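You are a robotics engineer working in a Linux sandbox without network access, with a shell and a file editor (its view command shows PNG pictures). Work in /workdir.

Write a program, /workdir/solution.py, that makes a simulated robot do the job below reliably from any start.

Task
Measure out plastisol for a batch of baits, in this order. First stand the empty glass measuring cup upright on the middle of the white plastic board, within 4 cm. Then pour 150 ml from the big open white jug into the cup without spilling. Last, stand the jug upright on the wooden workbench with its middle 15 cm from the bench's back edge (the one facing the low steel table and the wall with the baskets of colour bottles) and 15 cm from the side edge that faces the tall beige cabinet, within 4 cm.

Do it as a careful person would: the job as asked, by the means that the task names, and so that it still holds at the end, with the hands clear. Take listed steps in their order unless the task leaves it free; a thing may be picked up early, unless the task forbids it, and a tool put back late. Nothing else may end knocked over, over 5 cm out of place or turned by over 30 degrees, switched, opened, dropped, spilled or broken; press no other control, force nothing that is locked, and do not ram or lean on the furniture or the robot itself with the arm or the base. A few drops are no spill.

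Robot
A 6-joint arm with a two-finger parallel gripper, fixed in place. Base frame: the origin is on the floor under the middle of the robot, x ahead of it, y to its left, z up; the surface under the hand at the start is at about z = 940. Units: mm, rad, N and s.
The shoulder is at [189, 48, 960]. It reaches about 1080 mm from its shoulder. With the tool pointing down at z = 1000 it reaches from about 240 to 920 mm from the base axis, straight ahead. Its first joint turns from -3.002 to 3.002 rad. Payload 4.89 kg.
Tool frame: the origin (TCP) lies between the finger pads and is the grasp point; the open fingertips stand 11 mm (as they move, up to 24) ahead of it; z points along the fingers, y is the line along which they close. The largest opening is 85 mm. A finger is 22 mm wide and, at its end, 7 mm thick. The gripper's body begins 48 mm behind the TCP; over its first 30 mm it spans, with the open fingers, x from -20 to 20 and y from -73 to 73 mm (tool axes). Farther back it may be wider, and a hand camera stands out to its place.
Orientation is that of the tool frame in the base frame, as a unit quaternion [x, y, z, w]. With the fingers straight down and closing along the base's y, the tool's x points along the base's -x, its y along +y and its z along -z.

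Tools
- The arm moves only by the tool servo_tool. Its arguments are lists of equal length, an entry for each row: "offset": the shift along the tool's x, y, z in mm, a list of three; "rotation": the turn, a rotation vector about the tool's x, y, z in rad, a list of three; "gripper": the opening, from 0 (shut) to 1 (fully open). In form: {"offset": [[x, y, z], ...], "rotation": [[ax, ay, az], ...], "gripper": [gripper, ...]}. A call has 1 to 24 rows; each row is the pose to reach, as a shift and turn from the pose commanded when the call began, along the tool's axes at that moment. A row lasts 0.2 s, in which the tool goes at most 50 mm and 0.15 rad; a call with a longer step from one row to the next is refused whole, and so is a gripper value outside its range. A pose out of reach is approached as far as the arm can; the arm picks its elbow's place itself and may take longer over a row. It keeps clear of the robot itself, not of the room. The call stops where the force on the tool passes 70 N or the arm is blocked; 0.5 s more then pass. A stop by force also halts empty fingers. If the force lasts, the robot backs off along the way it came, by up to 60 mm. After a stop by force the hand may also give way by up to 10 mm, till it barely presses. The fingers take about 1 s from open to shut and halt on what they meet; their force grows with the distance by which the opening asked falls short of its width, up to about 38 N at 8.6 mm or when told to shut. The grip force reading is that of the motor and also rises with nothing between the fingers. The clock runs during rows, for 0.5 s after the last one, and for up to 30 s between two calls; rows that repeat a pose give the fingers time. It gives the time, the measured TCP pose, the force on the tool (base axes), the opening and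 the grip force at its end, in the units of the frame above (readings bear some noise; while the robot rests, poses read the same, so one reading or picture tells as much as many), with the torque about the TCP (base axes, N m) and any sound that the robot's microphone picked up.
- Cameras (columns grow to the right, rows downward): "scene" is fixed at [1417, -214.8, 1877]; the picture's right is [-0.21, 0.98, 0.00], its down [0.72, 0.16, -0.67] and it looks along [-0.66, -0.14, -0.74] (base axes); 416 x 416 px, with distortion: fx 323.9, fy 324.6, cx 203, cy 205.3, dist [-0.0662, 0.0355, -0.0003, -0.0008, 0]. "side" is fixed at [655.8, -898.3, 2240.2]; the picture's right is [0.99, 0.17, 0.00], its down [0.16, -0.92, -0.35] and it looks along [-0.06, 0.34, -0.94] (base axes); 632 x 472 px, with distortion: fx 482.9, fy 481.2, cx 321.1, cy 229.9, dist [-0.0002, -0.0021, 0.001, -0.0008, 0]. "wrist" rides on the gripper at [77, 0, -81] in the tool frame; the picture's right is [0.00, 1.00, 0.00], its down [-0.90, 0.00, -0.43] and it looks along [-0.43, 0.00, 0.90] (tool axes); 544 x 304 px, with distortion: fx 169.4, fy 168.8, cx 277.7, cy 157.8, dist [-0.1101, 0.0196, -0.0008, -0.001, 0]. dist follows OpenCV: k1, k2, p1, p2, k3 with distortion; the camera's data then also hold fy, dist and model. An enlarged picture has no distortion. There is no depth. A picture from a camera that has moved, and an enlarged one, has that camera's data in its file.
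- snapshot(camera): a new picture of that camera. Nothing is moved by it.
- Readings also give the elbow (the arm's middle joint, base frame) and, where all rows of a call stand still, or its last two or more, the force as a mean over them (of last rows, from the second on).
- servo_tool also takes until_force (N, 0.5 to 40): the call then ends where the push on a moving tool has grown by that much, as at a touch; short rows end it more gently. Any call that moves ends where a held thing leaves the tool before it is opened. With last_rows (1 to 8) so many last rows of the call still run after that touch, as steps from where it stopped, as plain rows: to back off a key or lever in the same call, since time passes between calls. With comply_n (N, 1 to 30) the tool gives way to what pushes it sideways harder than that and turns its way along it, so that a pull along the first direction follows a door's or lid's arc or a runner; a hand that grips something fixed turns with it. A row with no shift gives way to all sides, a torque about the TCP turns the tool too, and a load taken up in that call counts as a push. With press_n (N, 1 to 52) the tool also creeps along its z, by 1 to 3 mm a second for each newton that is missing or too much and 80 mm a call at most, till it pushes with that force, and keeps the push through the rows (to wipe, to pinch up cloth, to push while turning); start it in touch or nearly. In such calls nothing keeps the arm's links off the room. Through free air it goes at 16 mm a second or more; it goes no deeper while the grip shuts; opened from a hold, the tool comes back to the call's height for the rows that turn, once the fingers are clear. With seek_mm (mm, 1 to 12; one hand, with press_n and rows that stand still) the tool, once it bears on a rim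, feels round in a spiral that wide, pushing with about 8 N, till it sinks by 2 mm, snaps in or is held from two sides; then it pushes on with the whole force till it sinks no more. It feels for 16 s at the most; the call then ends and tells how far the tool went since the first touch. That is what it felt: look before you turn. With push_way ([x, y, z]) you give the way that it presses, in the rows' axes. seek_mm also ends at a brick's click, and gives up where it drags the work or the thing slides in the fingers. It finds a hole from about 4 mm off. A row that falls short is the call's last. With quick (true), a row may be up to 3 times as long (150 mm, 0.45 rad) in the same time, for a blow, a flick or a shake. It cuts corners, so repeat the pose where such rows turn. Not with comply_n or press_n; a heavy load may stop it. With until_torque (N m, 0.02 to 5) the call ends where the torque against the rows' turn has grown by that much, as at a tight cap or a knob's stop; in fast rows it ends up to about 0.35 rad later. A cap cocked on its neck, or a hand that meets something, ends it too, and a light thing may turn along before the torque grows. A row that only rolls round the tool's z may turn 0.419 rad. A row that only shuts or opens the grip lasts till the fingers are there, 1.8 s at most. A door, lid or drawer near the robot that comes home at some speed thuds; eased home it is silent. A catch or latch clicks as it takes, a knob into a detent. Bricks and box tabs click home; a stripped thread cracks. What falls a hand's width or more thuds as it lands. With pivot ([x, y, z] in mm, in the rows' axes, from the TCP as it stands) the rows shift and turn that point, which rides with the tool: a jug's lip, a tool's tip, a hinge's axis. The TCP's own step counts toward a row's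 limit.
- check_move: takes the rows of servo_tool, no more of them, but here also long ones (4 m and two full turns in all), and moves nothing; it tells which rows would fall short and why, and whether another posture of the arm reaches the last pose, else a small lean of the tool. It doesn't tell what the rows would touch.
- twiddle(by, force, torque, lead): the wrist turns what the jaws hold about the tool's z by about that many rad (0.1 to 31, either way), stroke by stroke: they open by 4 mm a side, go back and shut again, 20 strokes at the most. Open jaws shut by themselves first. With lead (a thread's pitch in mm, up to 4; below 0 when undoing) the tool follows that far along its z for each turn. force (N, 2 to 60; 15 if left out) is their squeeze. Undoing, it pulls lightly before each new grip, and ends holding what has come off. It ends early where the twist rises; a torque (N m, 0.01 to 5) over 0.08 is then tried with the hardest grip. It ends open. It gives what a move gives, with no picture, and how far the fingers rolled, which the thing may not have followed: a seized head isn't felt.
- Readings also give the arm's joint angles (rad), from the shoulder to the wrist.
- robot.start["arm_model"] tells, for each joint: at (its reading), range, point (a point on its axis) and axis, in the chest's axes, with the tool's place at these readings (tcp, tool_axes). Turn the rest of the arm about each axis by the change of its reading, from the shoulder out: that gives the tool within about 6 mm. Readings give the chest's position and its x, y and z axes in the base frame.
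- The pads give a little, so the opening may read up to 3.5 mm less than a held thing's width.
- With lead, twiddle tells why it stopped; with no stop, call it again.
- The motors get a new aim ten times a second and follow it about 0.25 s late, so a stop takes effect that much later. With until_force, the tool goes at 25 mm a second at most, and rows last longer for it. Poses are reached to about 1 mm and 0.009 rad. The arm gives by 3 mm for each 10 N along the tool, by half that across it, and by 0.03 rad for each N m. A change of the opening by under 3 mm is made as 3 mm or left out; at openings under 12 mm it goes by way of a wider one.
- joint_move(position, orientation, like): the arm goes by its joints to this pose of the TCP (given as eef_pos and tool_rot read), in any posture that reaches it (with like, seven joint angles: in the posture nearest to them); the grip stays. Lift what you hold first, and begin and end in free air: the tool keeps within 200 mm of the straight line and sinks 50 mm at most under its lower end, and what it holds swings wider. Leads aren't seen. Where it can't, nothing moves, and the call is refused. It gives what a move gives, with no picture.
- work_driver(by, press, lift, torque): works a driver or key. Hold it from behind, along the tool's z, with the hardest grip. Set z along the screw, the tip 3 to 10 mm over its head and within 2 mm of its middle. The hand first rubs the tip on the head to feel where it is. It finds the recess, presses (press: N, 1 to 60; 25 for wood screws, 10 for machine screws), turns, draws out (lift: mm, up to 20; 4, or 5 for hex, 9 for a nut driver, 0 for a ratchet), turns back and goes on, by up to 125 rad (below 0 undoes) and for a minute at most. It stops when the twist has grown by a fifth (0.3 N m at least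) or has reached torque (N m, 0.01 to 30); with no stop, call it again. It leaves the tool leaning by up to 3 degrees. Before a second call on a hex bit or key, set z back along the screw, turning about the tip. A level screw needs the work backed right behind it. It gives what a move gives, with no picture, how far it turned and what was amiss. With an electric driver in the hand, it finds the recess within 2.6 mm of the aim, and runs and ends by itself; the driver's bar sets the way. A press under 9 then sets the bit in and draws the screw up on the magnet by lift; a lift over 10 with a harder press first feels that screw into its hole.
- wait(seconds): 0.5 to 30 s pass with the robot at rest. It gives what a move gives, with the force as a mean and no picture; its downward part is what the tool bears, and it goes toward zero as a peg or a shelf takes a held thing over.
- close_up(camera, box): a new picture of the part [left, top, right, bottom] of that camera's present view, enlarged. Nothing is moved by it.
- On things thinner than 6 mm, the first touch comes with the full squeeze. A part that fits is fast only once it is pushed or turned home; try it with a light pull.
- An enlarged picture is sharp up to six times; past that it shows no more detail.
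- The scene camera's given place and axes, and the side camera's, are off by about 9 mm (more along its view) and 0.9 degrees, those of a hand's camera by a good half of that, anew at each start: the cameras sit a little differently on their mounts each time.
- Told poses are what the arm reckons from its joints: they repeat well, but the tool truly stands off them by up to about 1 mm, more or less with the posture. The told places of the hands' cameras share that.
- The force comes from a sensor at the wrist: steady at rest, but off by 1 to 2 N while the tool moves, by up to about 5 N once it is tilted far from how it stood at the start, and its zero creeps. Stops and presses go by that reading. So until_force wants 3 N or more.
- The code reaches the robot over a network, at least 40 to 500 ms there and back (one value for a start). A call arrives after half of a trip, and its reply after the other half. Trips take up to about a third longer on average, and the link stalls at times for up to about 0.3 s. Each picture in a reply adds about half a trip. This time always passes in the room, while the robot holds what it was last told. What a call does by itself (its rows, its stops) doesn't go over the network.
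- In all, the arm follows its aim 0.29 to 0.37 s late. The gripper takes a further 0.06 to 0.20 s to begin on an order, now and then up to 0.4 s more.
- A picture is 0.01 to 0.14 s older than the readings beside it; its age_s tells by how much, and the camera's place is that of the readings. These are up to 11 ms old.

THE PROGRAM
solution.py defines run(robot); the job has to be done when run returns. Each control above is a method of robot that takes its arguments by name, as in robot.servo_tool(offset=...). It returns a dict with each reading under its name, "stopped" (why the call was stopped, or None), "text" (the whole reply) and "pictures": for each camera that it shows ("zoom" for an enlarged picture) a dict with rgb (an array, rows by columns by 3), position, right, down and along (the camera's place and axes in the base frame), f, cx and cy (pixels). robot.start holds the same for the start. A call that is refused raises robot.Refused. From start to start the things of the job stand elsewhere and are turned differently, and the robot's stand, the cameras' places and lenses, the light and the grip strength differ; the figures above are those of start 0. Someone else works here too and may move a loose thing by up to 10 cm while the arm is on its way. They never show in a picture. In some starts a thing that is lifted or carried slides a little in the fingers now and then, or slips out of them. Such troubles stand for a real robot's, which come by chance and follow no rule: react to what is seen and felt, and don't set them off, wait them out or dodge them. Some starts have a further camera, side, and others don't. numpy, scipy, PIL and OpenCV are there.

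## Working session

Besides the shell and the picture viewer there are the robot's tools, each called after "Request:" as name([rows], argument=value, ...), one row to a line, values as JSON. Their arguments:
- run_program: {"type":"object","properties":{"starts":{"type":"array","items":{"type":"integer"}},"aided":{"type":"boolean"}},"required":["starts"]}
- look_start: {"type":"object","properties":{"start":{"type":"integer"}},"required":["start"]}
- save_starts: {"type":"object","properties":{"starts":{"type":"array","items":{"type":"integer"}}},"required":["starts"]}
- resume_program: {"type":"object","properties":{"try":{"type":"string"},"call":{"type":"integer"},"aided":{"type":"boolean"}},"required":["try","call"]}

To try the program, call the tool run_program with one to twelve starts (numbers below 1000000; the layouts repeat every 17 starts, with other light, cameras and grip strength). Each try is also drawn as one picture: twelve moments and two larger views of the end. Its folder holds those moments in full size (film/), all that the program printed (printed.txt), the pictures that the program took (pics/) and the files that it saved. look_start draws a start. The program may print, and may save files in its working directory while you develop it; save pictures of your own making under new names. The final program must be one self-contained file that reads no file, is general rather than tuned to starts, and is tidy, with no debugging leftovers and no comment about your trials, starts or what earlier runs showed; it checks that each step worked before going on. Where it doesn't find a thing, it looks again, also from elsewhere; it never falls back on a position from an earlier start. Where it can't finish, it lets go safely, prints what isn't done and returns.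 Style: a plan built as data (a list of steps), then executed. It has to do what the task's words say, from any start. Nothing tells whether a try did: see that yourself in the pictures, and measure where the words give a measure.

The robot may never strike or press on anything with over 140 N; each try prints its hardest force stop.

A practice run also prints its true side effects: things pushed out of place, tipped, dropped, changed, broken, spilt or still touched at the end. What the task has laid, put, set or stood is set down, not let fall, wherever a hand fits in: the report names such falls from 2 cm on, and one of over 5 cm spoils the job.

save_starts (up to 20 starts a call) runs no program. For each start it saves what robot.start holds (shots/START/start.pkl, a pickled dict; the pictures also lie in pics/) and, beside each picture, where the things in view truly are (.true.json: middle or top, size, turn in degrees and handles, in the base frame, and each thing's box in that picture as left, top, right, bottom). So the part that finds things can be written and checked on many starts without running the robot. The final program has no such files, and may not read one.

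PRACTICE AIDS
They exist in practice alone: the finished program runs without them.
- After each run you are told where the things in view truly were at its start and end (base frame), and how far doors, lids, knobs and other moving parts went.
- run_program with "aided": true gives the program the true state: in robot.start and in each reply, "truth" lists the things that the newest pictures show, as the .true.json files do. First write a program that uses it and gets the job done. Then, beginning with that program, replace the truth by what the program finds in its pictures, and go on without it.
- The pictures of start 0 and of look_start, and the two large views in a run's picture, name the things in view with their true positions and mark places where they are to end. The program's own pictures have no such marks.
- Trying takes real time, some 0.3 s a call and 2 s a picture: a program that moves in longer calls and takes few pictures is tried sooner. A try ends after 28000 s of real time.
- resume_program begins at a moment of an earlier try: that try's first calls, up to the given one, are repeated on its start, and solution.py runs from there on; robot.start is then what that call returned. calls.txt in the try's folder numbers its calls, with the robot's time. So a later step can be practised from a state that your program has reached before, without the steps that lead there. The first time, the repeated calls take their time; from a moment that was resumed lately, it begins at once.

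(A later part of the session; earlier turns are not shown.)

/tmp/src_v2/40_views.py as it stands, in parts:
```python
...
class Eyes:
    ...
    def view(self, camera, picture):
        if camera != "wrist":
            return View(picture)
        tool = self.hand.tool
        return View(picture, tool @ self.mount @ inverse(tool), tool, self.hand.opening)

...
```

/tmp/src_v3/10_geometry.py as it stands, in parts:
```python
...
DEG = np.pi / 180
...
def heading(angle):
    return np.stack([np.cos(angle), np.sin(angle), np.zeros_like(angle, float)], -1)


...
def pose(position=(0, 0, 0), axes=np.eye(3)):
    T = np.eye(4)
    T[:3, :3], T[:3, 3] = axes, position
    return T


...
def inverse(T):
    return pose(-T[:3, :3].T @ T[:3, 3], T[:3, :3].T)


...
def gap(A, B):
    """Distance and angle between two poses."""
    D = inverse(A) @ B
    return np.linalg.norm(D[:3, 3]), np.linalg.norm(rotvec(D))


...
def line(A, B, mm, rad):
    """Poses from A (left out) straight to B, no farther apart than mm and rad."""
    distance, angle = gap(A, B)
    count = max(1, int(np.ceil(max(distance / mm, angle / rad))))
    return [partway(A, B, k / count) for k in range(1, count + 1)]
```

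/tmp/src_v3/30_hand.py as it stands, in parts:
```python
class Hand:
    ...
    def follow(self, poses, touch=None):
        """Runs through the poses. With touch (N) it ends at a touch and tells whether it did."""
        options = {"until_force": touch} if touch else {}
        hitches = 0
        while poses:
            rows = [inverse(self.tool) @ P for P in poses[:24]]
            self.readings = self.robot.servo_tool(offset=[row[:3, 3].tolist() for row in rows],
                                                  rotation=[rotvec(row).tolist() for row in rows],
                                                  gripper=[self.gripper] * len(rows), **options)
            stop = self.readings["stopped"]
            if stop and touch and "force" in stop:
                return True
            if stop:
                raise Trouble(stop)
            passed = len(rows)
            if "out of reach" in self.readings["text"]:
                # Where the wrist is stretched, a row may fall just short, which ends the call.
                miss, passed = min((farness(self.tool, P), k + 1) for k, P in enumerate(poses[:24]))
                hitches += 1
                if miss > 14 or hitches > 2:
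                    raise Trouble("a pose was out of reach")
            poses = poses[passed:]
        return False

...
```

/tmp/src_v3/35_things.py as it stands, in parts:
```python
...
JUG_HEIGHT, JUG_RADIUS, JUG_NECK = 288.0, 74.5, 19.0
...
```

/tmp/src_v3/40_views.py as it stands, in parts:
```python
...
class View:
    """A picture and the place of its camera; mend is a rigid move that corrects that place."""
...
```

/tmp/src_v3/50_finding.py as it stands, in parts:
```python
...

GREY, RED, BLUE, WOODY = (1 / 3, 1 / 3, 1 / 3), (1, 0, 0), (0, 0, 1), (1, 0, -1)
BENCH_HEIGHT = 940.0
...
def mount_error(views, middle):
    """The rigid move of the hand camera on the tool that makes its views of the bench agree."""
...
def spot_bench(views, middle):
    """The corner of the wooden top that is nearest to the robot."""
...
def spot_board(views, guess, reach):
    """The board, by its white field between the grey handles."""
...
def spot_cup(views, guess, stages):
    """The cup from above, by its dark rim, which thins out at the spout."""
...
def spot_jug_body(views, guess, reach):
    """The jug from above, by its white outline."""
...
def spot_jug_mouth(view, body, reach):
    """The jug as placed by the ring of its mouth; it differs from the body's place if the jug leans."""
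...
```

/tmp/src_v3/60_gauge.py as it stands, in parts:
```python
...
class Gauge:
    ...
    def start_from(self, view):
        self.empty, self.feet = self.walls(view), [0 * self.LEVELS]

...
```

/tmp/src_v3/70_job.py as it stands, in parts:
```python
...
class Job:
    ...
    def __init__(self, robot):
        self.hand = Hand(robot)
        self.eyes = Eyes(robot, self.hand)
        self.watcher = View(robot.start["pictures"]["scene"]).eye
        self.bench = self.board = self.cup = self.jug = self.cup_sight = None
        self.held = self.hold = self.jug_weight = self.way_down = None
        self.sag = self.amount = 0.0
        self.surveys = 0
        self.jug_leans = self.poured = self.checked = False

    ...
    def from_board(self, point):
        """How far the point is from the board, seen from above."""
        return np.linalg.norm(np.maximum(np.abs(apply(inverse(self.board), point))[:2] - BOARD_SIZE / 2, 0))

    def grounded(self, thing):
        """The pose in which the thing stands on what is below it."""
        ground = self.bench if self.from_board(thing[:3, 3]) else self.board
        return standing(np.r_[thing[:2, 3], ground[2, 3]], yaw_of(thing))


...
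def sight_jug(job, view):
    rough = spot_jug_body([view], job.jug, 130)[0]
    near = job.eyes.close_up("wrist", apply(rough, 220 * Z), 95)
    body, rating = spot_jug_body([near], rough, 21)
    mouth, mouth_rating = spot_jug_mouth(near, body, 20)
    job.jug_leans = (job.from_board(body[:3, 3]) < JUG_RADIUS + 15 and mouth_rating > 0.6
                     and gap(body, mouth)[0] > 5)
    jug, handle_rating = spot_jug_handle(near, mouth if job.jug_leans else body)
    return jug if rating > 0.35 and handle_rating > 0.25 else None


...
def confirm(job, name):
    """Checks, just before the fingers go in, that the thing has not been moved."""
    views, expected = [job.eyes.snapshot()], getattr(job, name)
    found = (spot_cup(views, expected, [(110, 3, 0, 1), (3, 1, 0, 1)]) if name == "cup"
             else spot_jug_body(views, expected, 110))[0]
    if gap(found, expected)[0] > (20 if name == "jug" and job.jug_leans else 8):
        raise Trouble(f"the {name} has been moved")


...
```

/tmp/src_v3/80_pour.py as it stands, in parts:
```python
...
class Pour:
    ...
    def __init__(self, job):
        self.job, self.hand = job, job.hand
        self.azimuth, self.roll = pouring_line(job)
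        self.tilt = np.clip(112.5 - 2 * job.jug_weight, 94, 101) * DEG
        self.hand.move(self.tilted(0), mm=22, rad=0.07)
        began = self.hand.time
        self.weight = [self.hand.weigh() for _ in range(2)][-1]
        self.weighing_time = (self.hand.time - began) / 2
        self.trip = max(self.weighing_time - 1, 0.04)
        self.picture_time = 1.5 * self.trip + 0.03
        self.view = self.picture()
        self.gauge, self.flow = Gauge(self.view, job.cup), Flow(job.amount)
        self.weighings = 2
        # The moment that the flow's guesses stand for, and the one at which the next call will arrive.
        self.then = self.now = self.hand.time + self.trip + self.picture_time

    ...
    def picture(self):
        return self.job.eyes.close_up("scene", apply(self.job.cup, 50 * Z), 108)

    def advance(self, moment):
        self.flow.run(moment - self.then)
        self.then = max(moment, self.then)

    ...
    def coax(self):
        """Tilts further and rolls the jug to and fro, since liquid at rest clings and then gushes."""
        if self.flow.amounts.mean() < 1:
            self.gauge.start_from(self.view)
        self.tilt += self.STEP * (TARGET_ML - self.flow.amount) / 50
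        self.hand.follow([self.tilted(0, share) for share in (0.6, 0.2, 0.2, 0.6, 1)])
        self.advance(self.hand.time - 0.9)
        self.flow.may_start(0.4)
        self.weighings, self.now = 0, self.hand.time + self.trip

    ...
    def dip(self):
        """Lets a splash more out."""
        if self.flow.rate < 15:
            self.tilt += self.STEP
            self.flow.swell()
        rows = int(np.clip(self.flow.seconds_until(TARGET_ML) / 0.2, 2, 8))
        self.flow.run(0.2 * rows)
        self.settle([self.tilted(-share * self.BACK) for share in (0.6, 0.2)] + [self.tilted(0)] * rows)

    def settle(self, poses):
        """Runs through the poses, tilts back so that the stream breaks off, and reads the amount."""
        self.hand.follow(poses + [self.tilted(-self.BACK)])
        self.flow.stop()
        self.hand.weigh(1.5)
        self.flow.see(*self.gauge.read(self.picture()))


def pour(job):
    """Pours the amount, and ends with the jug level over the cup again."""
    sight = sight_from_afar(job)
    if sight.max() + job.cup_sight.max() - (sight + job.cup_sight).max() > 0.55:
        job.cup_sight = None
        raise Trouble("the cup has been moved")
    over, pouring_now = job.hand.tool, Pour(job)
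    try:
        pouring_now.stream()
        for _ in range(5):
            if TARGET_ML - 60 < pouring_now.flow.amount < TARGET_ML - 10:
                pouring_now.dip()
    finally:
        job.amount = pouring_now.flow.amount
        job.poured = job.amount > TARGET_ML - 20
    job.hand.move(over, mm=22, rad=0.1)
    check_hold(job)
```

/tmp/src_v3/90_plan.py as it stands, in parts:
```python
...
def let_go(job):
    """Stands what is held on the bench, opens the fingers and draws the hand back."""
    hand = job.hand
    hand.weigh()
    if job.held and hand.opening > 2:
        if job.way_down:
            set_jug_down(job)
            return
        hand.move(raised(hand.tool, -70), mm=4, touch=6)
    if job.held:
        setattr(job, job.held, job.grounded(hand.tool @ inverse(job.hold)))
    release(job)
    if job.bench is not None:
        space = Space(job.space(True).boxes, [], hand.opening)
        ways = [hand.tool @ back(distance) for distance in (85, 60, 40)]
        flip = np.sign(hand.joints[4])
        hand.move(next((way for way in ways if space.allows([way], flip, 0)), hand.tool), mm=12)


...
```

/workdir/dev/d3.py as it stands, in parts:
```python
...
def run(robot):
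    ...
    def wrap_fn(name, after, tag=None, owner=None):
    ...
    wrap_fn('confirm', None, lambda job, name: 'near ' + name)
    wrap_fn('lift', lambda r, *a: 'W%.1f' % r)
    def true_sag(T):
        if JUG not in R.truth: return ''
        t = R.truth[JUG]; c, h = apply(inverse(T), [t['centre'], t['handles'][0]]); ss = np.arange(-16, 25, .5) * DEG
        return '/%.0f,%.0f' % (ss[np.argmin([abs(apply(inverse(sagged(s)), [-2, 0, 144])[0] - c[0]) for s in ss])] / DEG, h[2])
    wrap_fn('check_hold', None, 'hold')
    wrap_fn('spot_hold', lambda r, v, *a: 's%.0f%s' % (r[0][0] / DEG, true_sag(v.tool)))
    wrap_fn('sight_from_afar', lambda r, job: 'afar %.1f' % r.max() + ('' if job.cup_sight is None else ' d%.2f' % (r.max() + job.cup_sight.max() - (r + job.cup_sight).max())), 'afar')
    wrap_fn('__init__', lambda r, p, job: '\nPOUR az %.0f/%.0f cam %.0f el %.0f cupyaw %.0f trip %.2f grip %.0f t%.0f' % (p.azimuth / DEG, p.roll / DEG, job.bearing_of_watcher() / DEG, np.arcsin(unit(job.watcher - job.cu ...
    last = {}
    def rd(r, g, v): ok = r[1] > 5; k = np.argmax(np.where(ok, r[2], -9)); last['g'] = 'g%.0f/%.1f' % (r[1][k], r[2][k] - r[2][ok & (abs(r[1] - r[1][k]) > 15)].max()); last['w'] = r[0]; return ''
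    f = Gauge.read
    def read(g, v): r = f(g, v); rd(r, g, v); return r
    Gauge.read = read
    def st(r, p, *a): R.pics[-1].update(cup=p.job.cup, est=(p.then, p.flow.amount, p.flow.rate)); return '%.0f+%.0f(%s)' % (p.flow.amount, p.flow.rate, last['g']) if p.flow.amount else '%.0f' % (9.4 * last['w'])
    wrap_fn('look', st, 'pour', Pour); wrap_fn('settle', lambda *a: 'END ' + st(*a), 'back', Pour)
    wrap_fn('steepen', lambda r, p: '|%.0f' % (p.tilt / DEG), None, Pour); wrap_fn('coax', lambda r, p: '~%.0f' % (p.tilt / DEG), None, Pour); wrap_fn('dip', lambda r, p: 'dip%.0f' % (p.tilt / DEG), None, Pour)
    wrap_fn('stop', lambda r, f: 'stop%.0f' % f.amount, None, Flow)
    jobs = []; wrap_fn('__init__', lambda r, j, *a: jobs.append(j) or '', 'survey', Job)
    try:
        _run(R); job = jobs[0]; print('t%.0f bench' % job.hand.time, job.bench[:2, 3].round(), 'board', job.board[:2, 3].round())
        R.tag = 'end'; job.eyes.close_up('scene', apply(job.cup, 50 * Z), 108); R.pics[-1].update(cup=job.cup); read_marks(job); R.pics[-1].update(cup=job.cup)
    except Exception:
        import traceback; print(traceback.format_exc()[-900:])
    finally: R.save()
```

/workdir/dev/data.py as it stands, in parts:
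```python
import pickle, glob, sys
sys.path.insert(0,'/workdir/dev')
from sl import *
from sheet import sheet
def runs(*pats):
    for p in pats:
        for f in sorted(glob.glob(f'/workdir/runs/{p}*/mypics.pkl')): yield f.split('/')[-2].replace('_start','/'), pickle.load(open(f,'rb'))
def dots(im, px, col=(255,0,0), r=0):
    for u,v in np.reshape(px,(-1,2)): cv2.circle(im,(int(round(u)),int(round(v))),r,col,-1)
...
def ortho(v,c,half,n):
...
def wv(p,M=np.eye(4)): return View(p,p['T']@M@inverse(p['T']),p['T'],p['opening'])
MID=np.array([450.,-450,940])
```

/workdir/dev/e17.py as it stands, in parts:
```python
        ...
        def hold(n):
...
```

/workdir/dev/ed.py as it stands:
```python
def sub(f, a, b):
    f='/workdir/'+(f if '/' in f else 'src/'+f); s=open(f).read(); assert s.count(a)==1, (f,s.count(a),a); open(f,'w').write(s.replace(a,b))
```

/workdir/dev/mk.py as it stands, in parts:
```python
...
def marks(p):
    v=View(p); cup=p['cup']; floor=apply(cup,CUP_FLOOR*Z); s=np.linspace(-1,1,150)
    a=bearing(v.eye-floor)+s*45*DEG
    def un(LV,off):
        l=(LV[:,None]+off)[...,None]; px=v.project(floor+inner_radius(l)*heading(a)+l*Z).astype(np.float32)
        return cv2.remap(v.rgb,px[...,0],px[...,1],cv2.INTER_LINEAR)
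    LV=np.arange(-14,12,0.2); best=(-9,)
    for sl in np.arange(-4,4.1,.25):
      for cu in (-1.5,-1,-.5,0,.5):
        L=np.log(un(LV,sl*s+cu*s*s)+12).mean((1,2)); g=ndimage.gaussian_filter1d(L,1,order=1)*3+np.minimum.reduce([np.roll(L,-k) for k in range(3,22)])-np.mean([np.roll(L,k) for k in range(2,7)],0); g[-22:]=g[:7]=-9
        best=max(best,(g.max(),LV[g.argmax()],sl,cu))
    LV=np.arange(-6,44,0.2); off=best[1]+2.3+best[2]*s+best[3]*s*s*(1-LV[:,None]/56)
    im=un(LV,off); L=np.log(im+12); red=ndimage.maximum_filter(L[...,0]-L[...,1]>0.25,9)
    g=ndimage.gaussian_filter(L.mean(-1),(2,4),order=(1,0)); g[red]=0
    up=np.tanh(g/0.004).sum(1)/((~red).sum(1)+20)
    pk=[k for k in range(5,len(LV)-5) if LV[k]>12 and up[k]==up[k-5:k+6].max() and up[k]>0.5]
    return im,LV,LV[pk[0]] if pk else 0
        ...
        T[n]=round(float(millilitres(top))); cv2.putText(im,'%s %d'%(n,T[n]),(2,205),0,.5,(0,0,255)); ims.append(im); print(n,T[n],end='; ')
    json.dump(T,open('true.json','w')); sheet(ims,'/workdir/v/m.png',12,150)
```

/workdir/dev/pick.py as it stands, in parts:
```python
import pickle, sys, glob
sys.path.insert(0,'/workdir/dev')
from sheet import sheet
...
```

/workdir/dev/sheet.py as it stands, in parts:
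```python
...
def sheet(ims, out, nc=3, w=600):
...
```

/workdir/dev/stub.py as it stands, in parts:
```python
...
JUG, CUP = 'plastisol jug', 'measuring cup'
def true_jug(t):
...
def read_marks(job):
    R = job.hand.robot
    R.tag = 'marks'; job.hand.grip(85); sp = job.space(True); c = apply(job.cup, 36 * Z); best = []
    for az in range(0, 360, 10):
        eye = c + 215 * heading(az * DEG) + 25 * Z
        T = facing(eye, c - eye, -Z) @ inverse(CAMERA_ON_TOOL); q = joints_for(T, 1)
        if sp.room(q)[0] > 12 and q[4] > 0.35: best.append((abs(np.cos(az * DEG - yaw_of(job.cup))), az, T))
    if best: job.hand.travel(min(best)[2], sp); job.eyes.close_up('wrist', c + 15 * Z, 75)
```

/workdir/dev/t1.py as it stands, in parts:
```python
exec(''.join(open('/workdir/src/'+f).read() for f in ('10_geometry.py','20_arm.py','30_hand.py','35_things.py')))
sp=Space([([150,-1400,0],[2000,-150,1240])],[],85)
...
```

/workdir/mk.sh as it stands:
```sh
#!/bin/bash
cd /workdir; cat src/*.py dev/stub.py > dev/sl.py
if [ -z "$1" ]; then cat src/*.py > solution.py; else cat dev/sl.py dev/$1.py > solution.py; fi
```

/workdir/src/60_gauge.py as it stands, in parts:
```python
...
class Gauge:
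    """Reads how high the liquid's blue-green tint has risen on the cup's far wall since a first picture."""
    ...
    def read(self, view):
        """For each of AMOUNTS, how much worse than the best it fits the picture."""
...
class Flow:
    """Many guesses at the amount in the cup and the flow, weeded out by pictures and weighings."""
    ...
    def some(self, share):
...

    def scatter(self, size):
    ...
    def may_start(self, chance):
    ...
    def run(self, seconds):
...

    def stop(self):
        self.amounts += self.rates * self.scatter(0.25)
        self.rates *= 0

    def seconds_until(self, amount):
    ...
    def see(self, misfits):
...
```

```bash
cd /workdir; cat > /tmp/e.py <<'E'
import sys
sys.path.insert(0,'/workdir/dev')
from ed import sub
sub('50_finding.py',"GREY, RED, BLUE, WOODY = (1 / 3, 1 / 3, 1 / 3), (1, 0, 0), (0, 0, 1), (1, 0, -1)","GREY, RED, BLUE, WOODY, TINT = (1 / 3, 1 / 3, 1 / 3), (1, 0, 0), (0, 0, 1), (1, 0, -1), (-2, 1, 1)")
sub('60_gauge.py','''    def stop(self):
        self.amounts += self.rates * self.scatter(0.25)
        self.rates *= 0
''','''    def may_splash(self, most):
        self.amounts += self.some(0.6) * self.random.uniform(0, most, self.COUNT)

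    def break_off(self):
        self.amounts += self.rates * self.scatter(0.25) + self.scatter(3)
''')
sub('80_pour.py','''        self.view = self.picture()
        self.gauge, self.flow = Gauge(self.view, job.cup), Flow(job.amount)
''','''        self.gauge, self.flow = Gauge(self.picture(), job.cup, job.amount), Flow(job.amount)
''')
sub('80_pour.py','''        self.view = self.picture()
        self.advance(self.now - self.view.picture["age_s"])
        self.flow.see(*self.gauge.read(self.view))
''','''        view = self.picture()
        self.advance(self.now - view.picture["age_s"])
        self.flow.see(self.gauge.read(view))
''')
sub('80_pour.py','''        if self.flow.amounts.mean() < 1:
            self.gauge.start_from(self.view)
''','')
sub('80_pour.py','(0.6, 0.2, 0.2, 0.6, 1)','(0.65, 0.3, 0.2, 0.6, 1)')
sub('80_pour.py','''        self.flow.may_start(0.4)
''','''        self.flow.may_splash(15)
        self.flow.may_start(0.4)
''')
sub('80_pour.py','''        self.flow.run(0.2 * rows)
''','''        self.flow.may_splash(80)
''')
sub('80_pour.py','self.flow.stop()','self.flow.break_off()')
sub('80_pour.py','self.flow.see(*self.gauge.read(self.picture()))','self.flow.see(self.gauge.read(self.picture()))')
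sub('80_pour.py','TARGET_ML - 10:','TARGET_ML - 12:')
sub('30_hand.py','''        hitches = 0
''','''        poses = [P for A, B in zip([self.tool] + poses, poses) for P in line(A, B, 49, 0.148)]
        hitches = 0
''')
sub('70_job.py','rough = spot_jug_body([view], job.jug, 130)[0]','''rough = job.grounded(spot_jug_body([view], job.jug, 130)[0])''')
s=open('dev/d3.py').read()
a=s.index("    def rd(r, g, v)"); b=s.index("    f = Gauge.read")
s=s[:a]+"    def rd(r, g, v): last['g'] = '%.0f' % max(Gauge.AMOUNTS[np.argmin(r)], 0)\n"+s[b:]
s=s.replace("if p.flow.amount else '%.0f' % (9.4 * last['w'])","if p.flow.amount > 12 or p.flow.rate else '.'").replace("wrap_fn('stop',","wrap_fn('break_off',")
s=s.replace("read_marks(job); R.pics[-1].update(cup=job.cup)","read_marks(job); R.pics[-1].update(cup=job.cup, mount=job.eyes.mount)")
s=s.replace("wrap_fn('sight_from_afar', lambda r, job: 'afar %.1f' % r.max() + ('' if job.cup_sight is None else ' d%.2f'","wrap_fn('sight_from_afar', lambda r, job: ('' if job.cup_sight is None else 'd%.2f'")
s=s.replace("print('t%.0f bench' % job.hand.time, job.bench[:2, 3].round(), 'board', job.board[:2, 3].round())","pass")
open('dev/d3.py','w').write(s)
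E
python /tmp/e.py; ./mk.sh d3; cd dev; python pick.py 4 470 'jug,near jug' any 052_start137
```

```text
32
```

View /workdir/v/a.png

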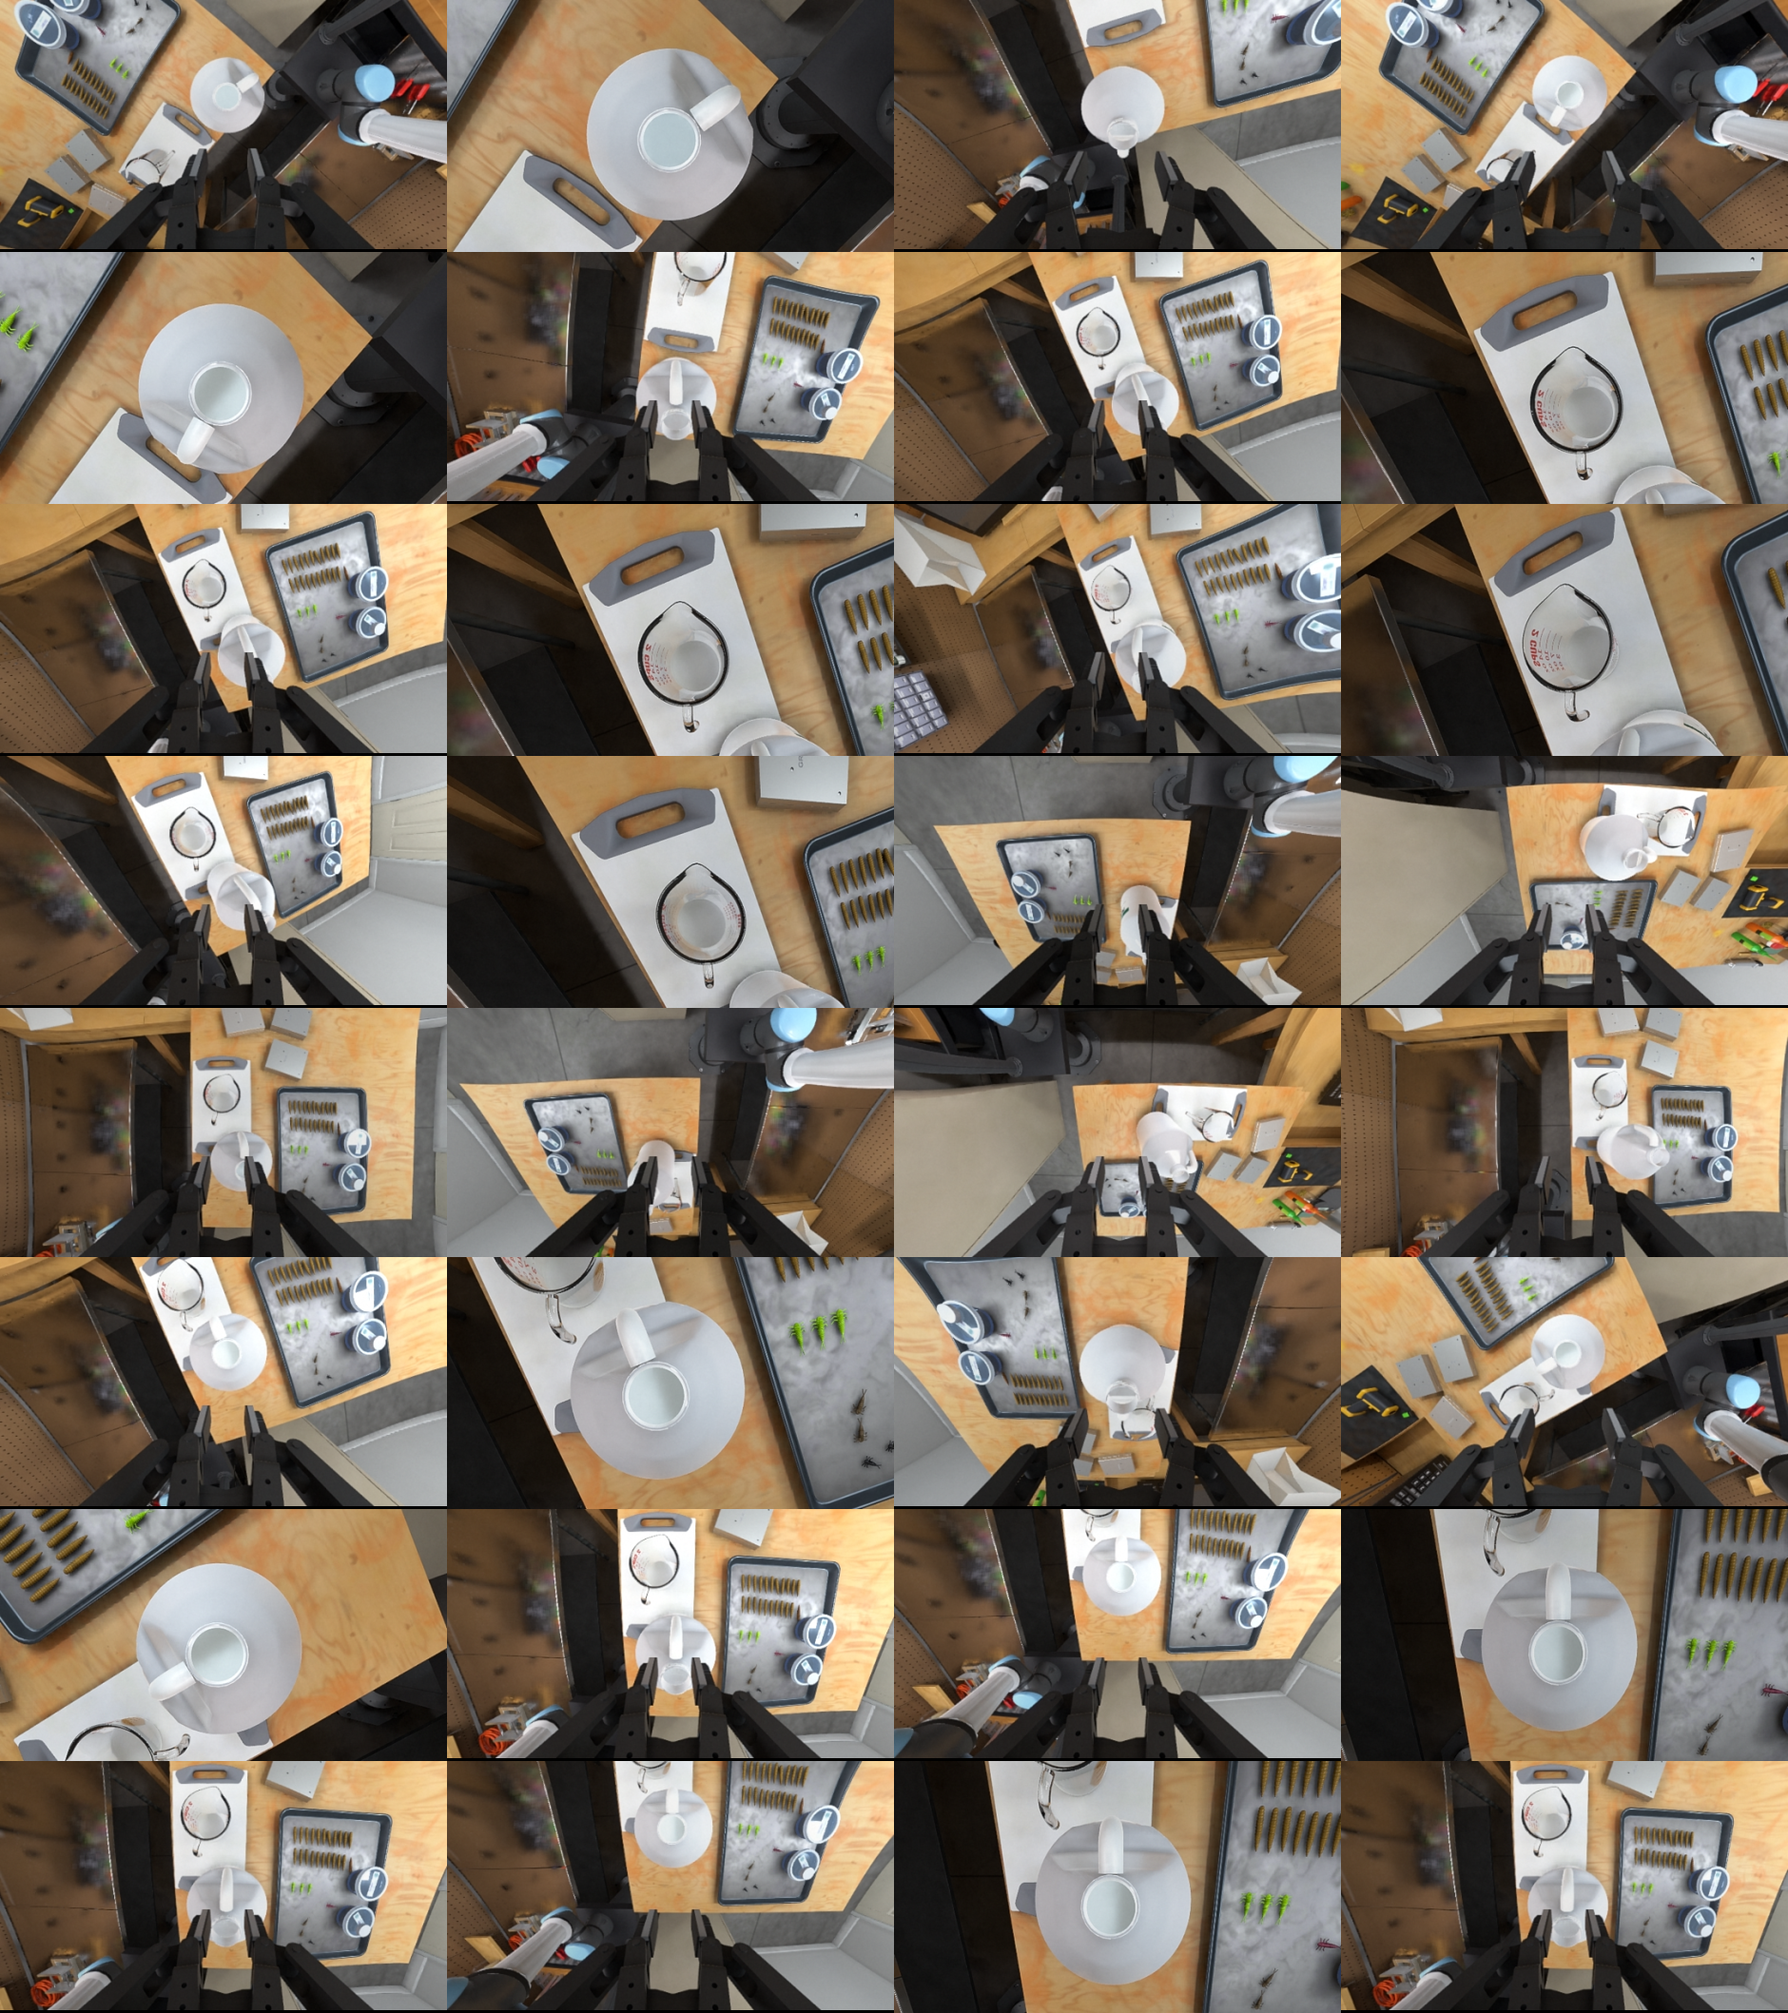

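```bash
cd /workdir/dev; cat > w4.py <<'E'
from data import *
for n,P in runs(*sys.argv[1:]):
    S=[p for p in P if p['tag']=='survey'][:3]; M=mount_error([wv(p) for p in S],MID); V=[wv(p,M) for p in S]
    class J(Job):
        def __init__(s): pass
    j=J(); j.bench=spot_bench(V,MID)[0]; j.board=spot_board(V,j.bench@pose([450,-250,11]),330)[0]
    for k,p in enumerate(P):
        if p['tag']=='near jug' and P[k-1]['tag']=='jug':
            v,near=wv(P[k-2],M),wv(P[k-1],M); g=pose(np.r_[v.eye[:2],940])
            rough=j.grounded(spot_jug_body([v],g,130)[0]); body,r=spot_jug_body([near],rough,21); mouth,mr=spot_jug_mouth(near,body,20)
            f,fr=spot_jug_body([wv(p,M)],body,110); f2,fr2=spot_jug_body([wv(p,M)],body,0)
            print(n,body[:3,3],'r%.2f m%.2f gap%.1f fromboard %.0f | far %.0f %.2f near %.0f %.2f'%(r,mr,gap(body,mouth)[0],j.from_board(body[:3,3]),gap(f,body)[0],fr,gap(f2,body)[0],fr2), true_jug(p['truth'])[:3,3] if JUG in p['truth'] else '')
E
python w4.py 052_start137 052_start140 052_start153
```

```text
052/137 [ 399.5 -324.7  940. ] r0.77 m0.90 gap1.0 fromboard 129 | far 4 0.70 near 4 0.70 [ 400. -326.  940.]
052/137 [ 436.9 -375.9  940. ] r0.70 m0.85 gap0.7 fromboard 91 | far 3 0.54 near 3 0.54 [ 438. -377.  940.]
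052/137 [ 546.4 -434.2  951. ] r0.45 m0.88 gap3.4 fromboard 0 | far 2 0.38 near 2 0.38 [ 551. -431.  951.]
052/137 [ 546.5 -430.4  951. ] r0.45 m0.86 gap3.4 fromboard 0 | far 106 0.17 near 4 0.34 [ 551. -430.  951.]
052/137 [ 546.6 -433.4  951. ] r0.42 m0.90 gap2.9 fromboard 0 | far 57 0.20 near 3 0.34 [ 551. -430.  951.]
052/137 [ 547.1 -433.7  951. ] r0.41 m0.91 gap3.1 fromboard 0 | far 57 0.21 near 4 0.33 [ 551. -430.  951.]
052/140 [ 364.7 -327.3  940. ] r0.82 m0.89 gap1.0 fromboard 215 | far 1 0.80 near 1 0.80 [ 364. -325.  940.]
052/140 [ 496.7 -372.1  940. ] r0.71 m0.81 gap0.6 fromboard 84 | far 2 0.50 near 2 0.50 [ 495. -373.  940.]
052/140 [ 383.7 -416.4  940. ] r0.74 m0.84 gap1.0 fromboard 197 | far 0 0.57 near 0 0.57 [ 385. -416.  940.]
052/140 [ 386.2 -413.6  940. ] r0.70 m0.84 gap0.9 fromboard 194 | far 3 0.60 near 3 0.60 [ 384. -415.  940.]
052/153 [ 263.4 -313.5  940. ] r0.79 m0.89 gap0.6 fromboard 216 | far 4 0.66 near 4 0.66 [ 261. -314.  940.]
052/153 [ 271.9 -327.4  940. ] r0.78 m0.87 gap0.7 fromboard 207 | far 2 0.64 near 2 0.64 [ 270. -324.  940.]
052/153 [ 389.9 -464.8  940. ] r0.67 m0.88 gap1.0 fromboard 89 | far 5 0.49 near 5 0.49 [ 390. -466.  940.]
```

```bash
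cd /workdir; cat > /tmp/e.py <<'E'
import sys
sys.path.insert(0,'/workdir/dev')
from ed import sub
sub('70_job.py','''    job.jug_leans = (job.from_board(body[:3, 3]) < JUG_RADIUS + 15 and mouth_rating > 0.6
                     and gap(body, mouth)[0] > 5)
''','''    leans = mouth_rating > 0.6 and gap(body, mouth)[0] > 5
    job.jug_leans = job.from_board(body[:3, 3]) < JUG_RADIUS + (15 if leans else -15)
''')
sub('70_job.py','''    found = (spot_cup(views, expected, [(110, 3, 0, 1), (3, 1, 0, 1)]) if name == "cup"
             else spot_jug_body(views, expected, 110))[0]
''','''    findings = [spot_cup(views, expected, [(reach, 3, 0, 1), (3, 1, 0, 1)]) if name == "cup"
                else spot_jug_body(views, expected, reach) for reach in (0, 110)]
    found = max(findings, key=lambda finding: finding[1])[0]
''')
sub('90_plan.py','''        setattr(job, job.held, job.grounded(hand.tool @ inverse(job.hold)))
''','''        setattr(job, job.held, job.grounded(hand.tool @ inverse(job.hold) @ pose(job.hold[2, 3] * Z)))
''')
for f in ('src/70_job.py',):
    s=open(f).read().replace('jug_leans','jug_on_board'); open(f,'w').write(s)
s=open('dev/stub.py').read()
s=s.replace("eye = c + 215 * heading(az * DEG) + 25 * Z","eye = c + 215 * heading(az * DEG) + 30 * Z")
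open('dev/stub.py','w').write(s)
s=open('dev/mk.py').read().replace("v=View(p);","v=wv(p,p.get('mount',np.eye(4)));").replace("json.dump(T,open('true.json','w')); ","");open('dev/mk.py','w').write(s)
E
python /tmp/e.py; ./mk.sh d3; cd dev; python t6.py 100 200 | tr '\n' ' ' | cut -c1-1800
```

```text
100 az -66 el 43 d 1348 [0.6 0.6] S | 101 az -124 el 33 d 1380 [0.6 0.4] S | 102 az -26 el 42 d 1258 [0.6 0.6] S | 103 az -120 el 41 d 1364 [0.6 0.3] S | 104 az -147 el 47 d 1376 [0.6 0.3] S | 105 az 11 el 64 d 1230 [0.5 0.5] S | 106 az -135 el 37 d 1402 [0.7 0.4] S | 107 az -144 el 50 d 1363 [0.6 0.3] S | 108 az -89 el 50 d 1387 [0.6 0.5] S | 109 az 2 el 55 d 1204 [0.5 0.5] S | 110 az -73 el 37 d 1351 [0.6 0.6] S | 111 az -38 el 40 d 1255 [0.6 0.6] S | 112 az -87 el 52 d 1358 [0.6 0.5] S | 113 az -134 el 46 d 1365 [0.7 0.4] S | 114 az -82 el 32 d 1358 [0.6 0.5] S | 115 az -120 el 33 d 1699 [0.6 0.4] S | 116 az 7 el 51 d 1203 [0.5 0.5] S | 117 az -119 el 40 d 1394 [0.6 0.4] S | 118 az -114 el 35 d 1739 [0.6 0.4] S | 119 az -38 el 44 d 1298 [0.6 0.6] S | 120 az -158 el 54 d 1355 [0.6 0.3] S | 121 az -92 el 44 d 1758 [0.6 0.5] S | 122 az 77 el 65 d 1182 [0.4 0.6] S | 123 az -10 el 41 d 1200 [0.5 0.6] S | 124 az 2 el 40 d 1158 [0.5 0.5] S | 125 az -144 el 50 d 1350 [0.6 0.3] S | 126 az 4 el 53 d 1563 [0.5 0.6] S | 127 az -136 el 33 d 1691 [0.6 0.4] S | 128 az 101 el 67 d 1173 [0.4 0.6] S | 129 az -151 el 38 d 1684 [0.6 0.4] S | 130 az -138 el 45 d 1358 [0.6 0.4] S | 131 az -128 el 34 d 1351 [0.6 0.4] S | 132 az -91 el 53 d 1387 [0.6 0.5] S | 133 az -28 el 58 d 1635 [0.6 0.6] S | 134 az -84 el 51 d 1734 [0.6 0.5] S | 135 az -117 el 47 d 1369 [0.6 0.4] S | 136 az -13 el 51 d 1250 [0.7 0.8] S | 137 az -11 el 61 d 1277 [0.5 0.6] S | 138 az -99 el 51 d 1412 [0.6 0.4] S | 139 az -10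 el 51 d 1227 [0.6 0.5] S | 140 az -168 el 52 d 1351 [0.5 0.4] S | 141 az 6 el 64 d 1238 [0.5 0.5] S | 142 az -119 el 37 d 1377 [0.6 0.4] S | 143 az -93 el 42 d 1404 [0.6 0.5] S | 144 az -135 el 46 d 1375 [0.6 0.4] S | 145 az -138 el 41 d 1356 [0.6 0.3] S | 146 az -120 el 49 d 1371 [0.6 0.4] S | 147 a
```

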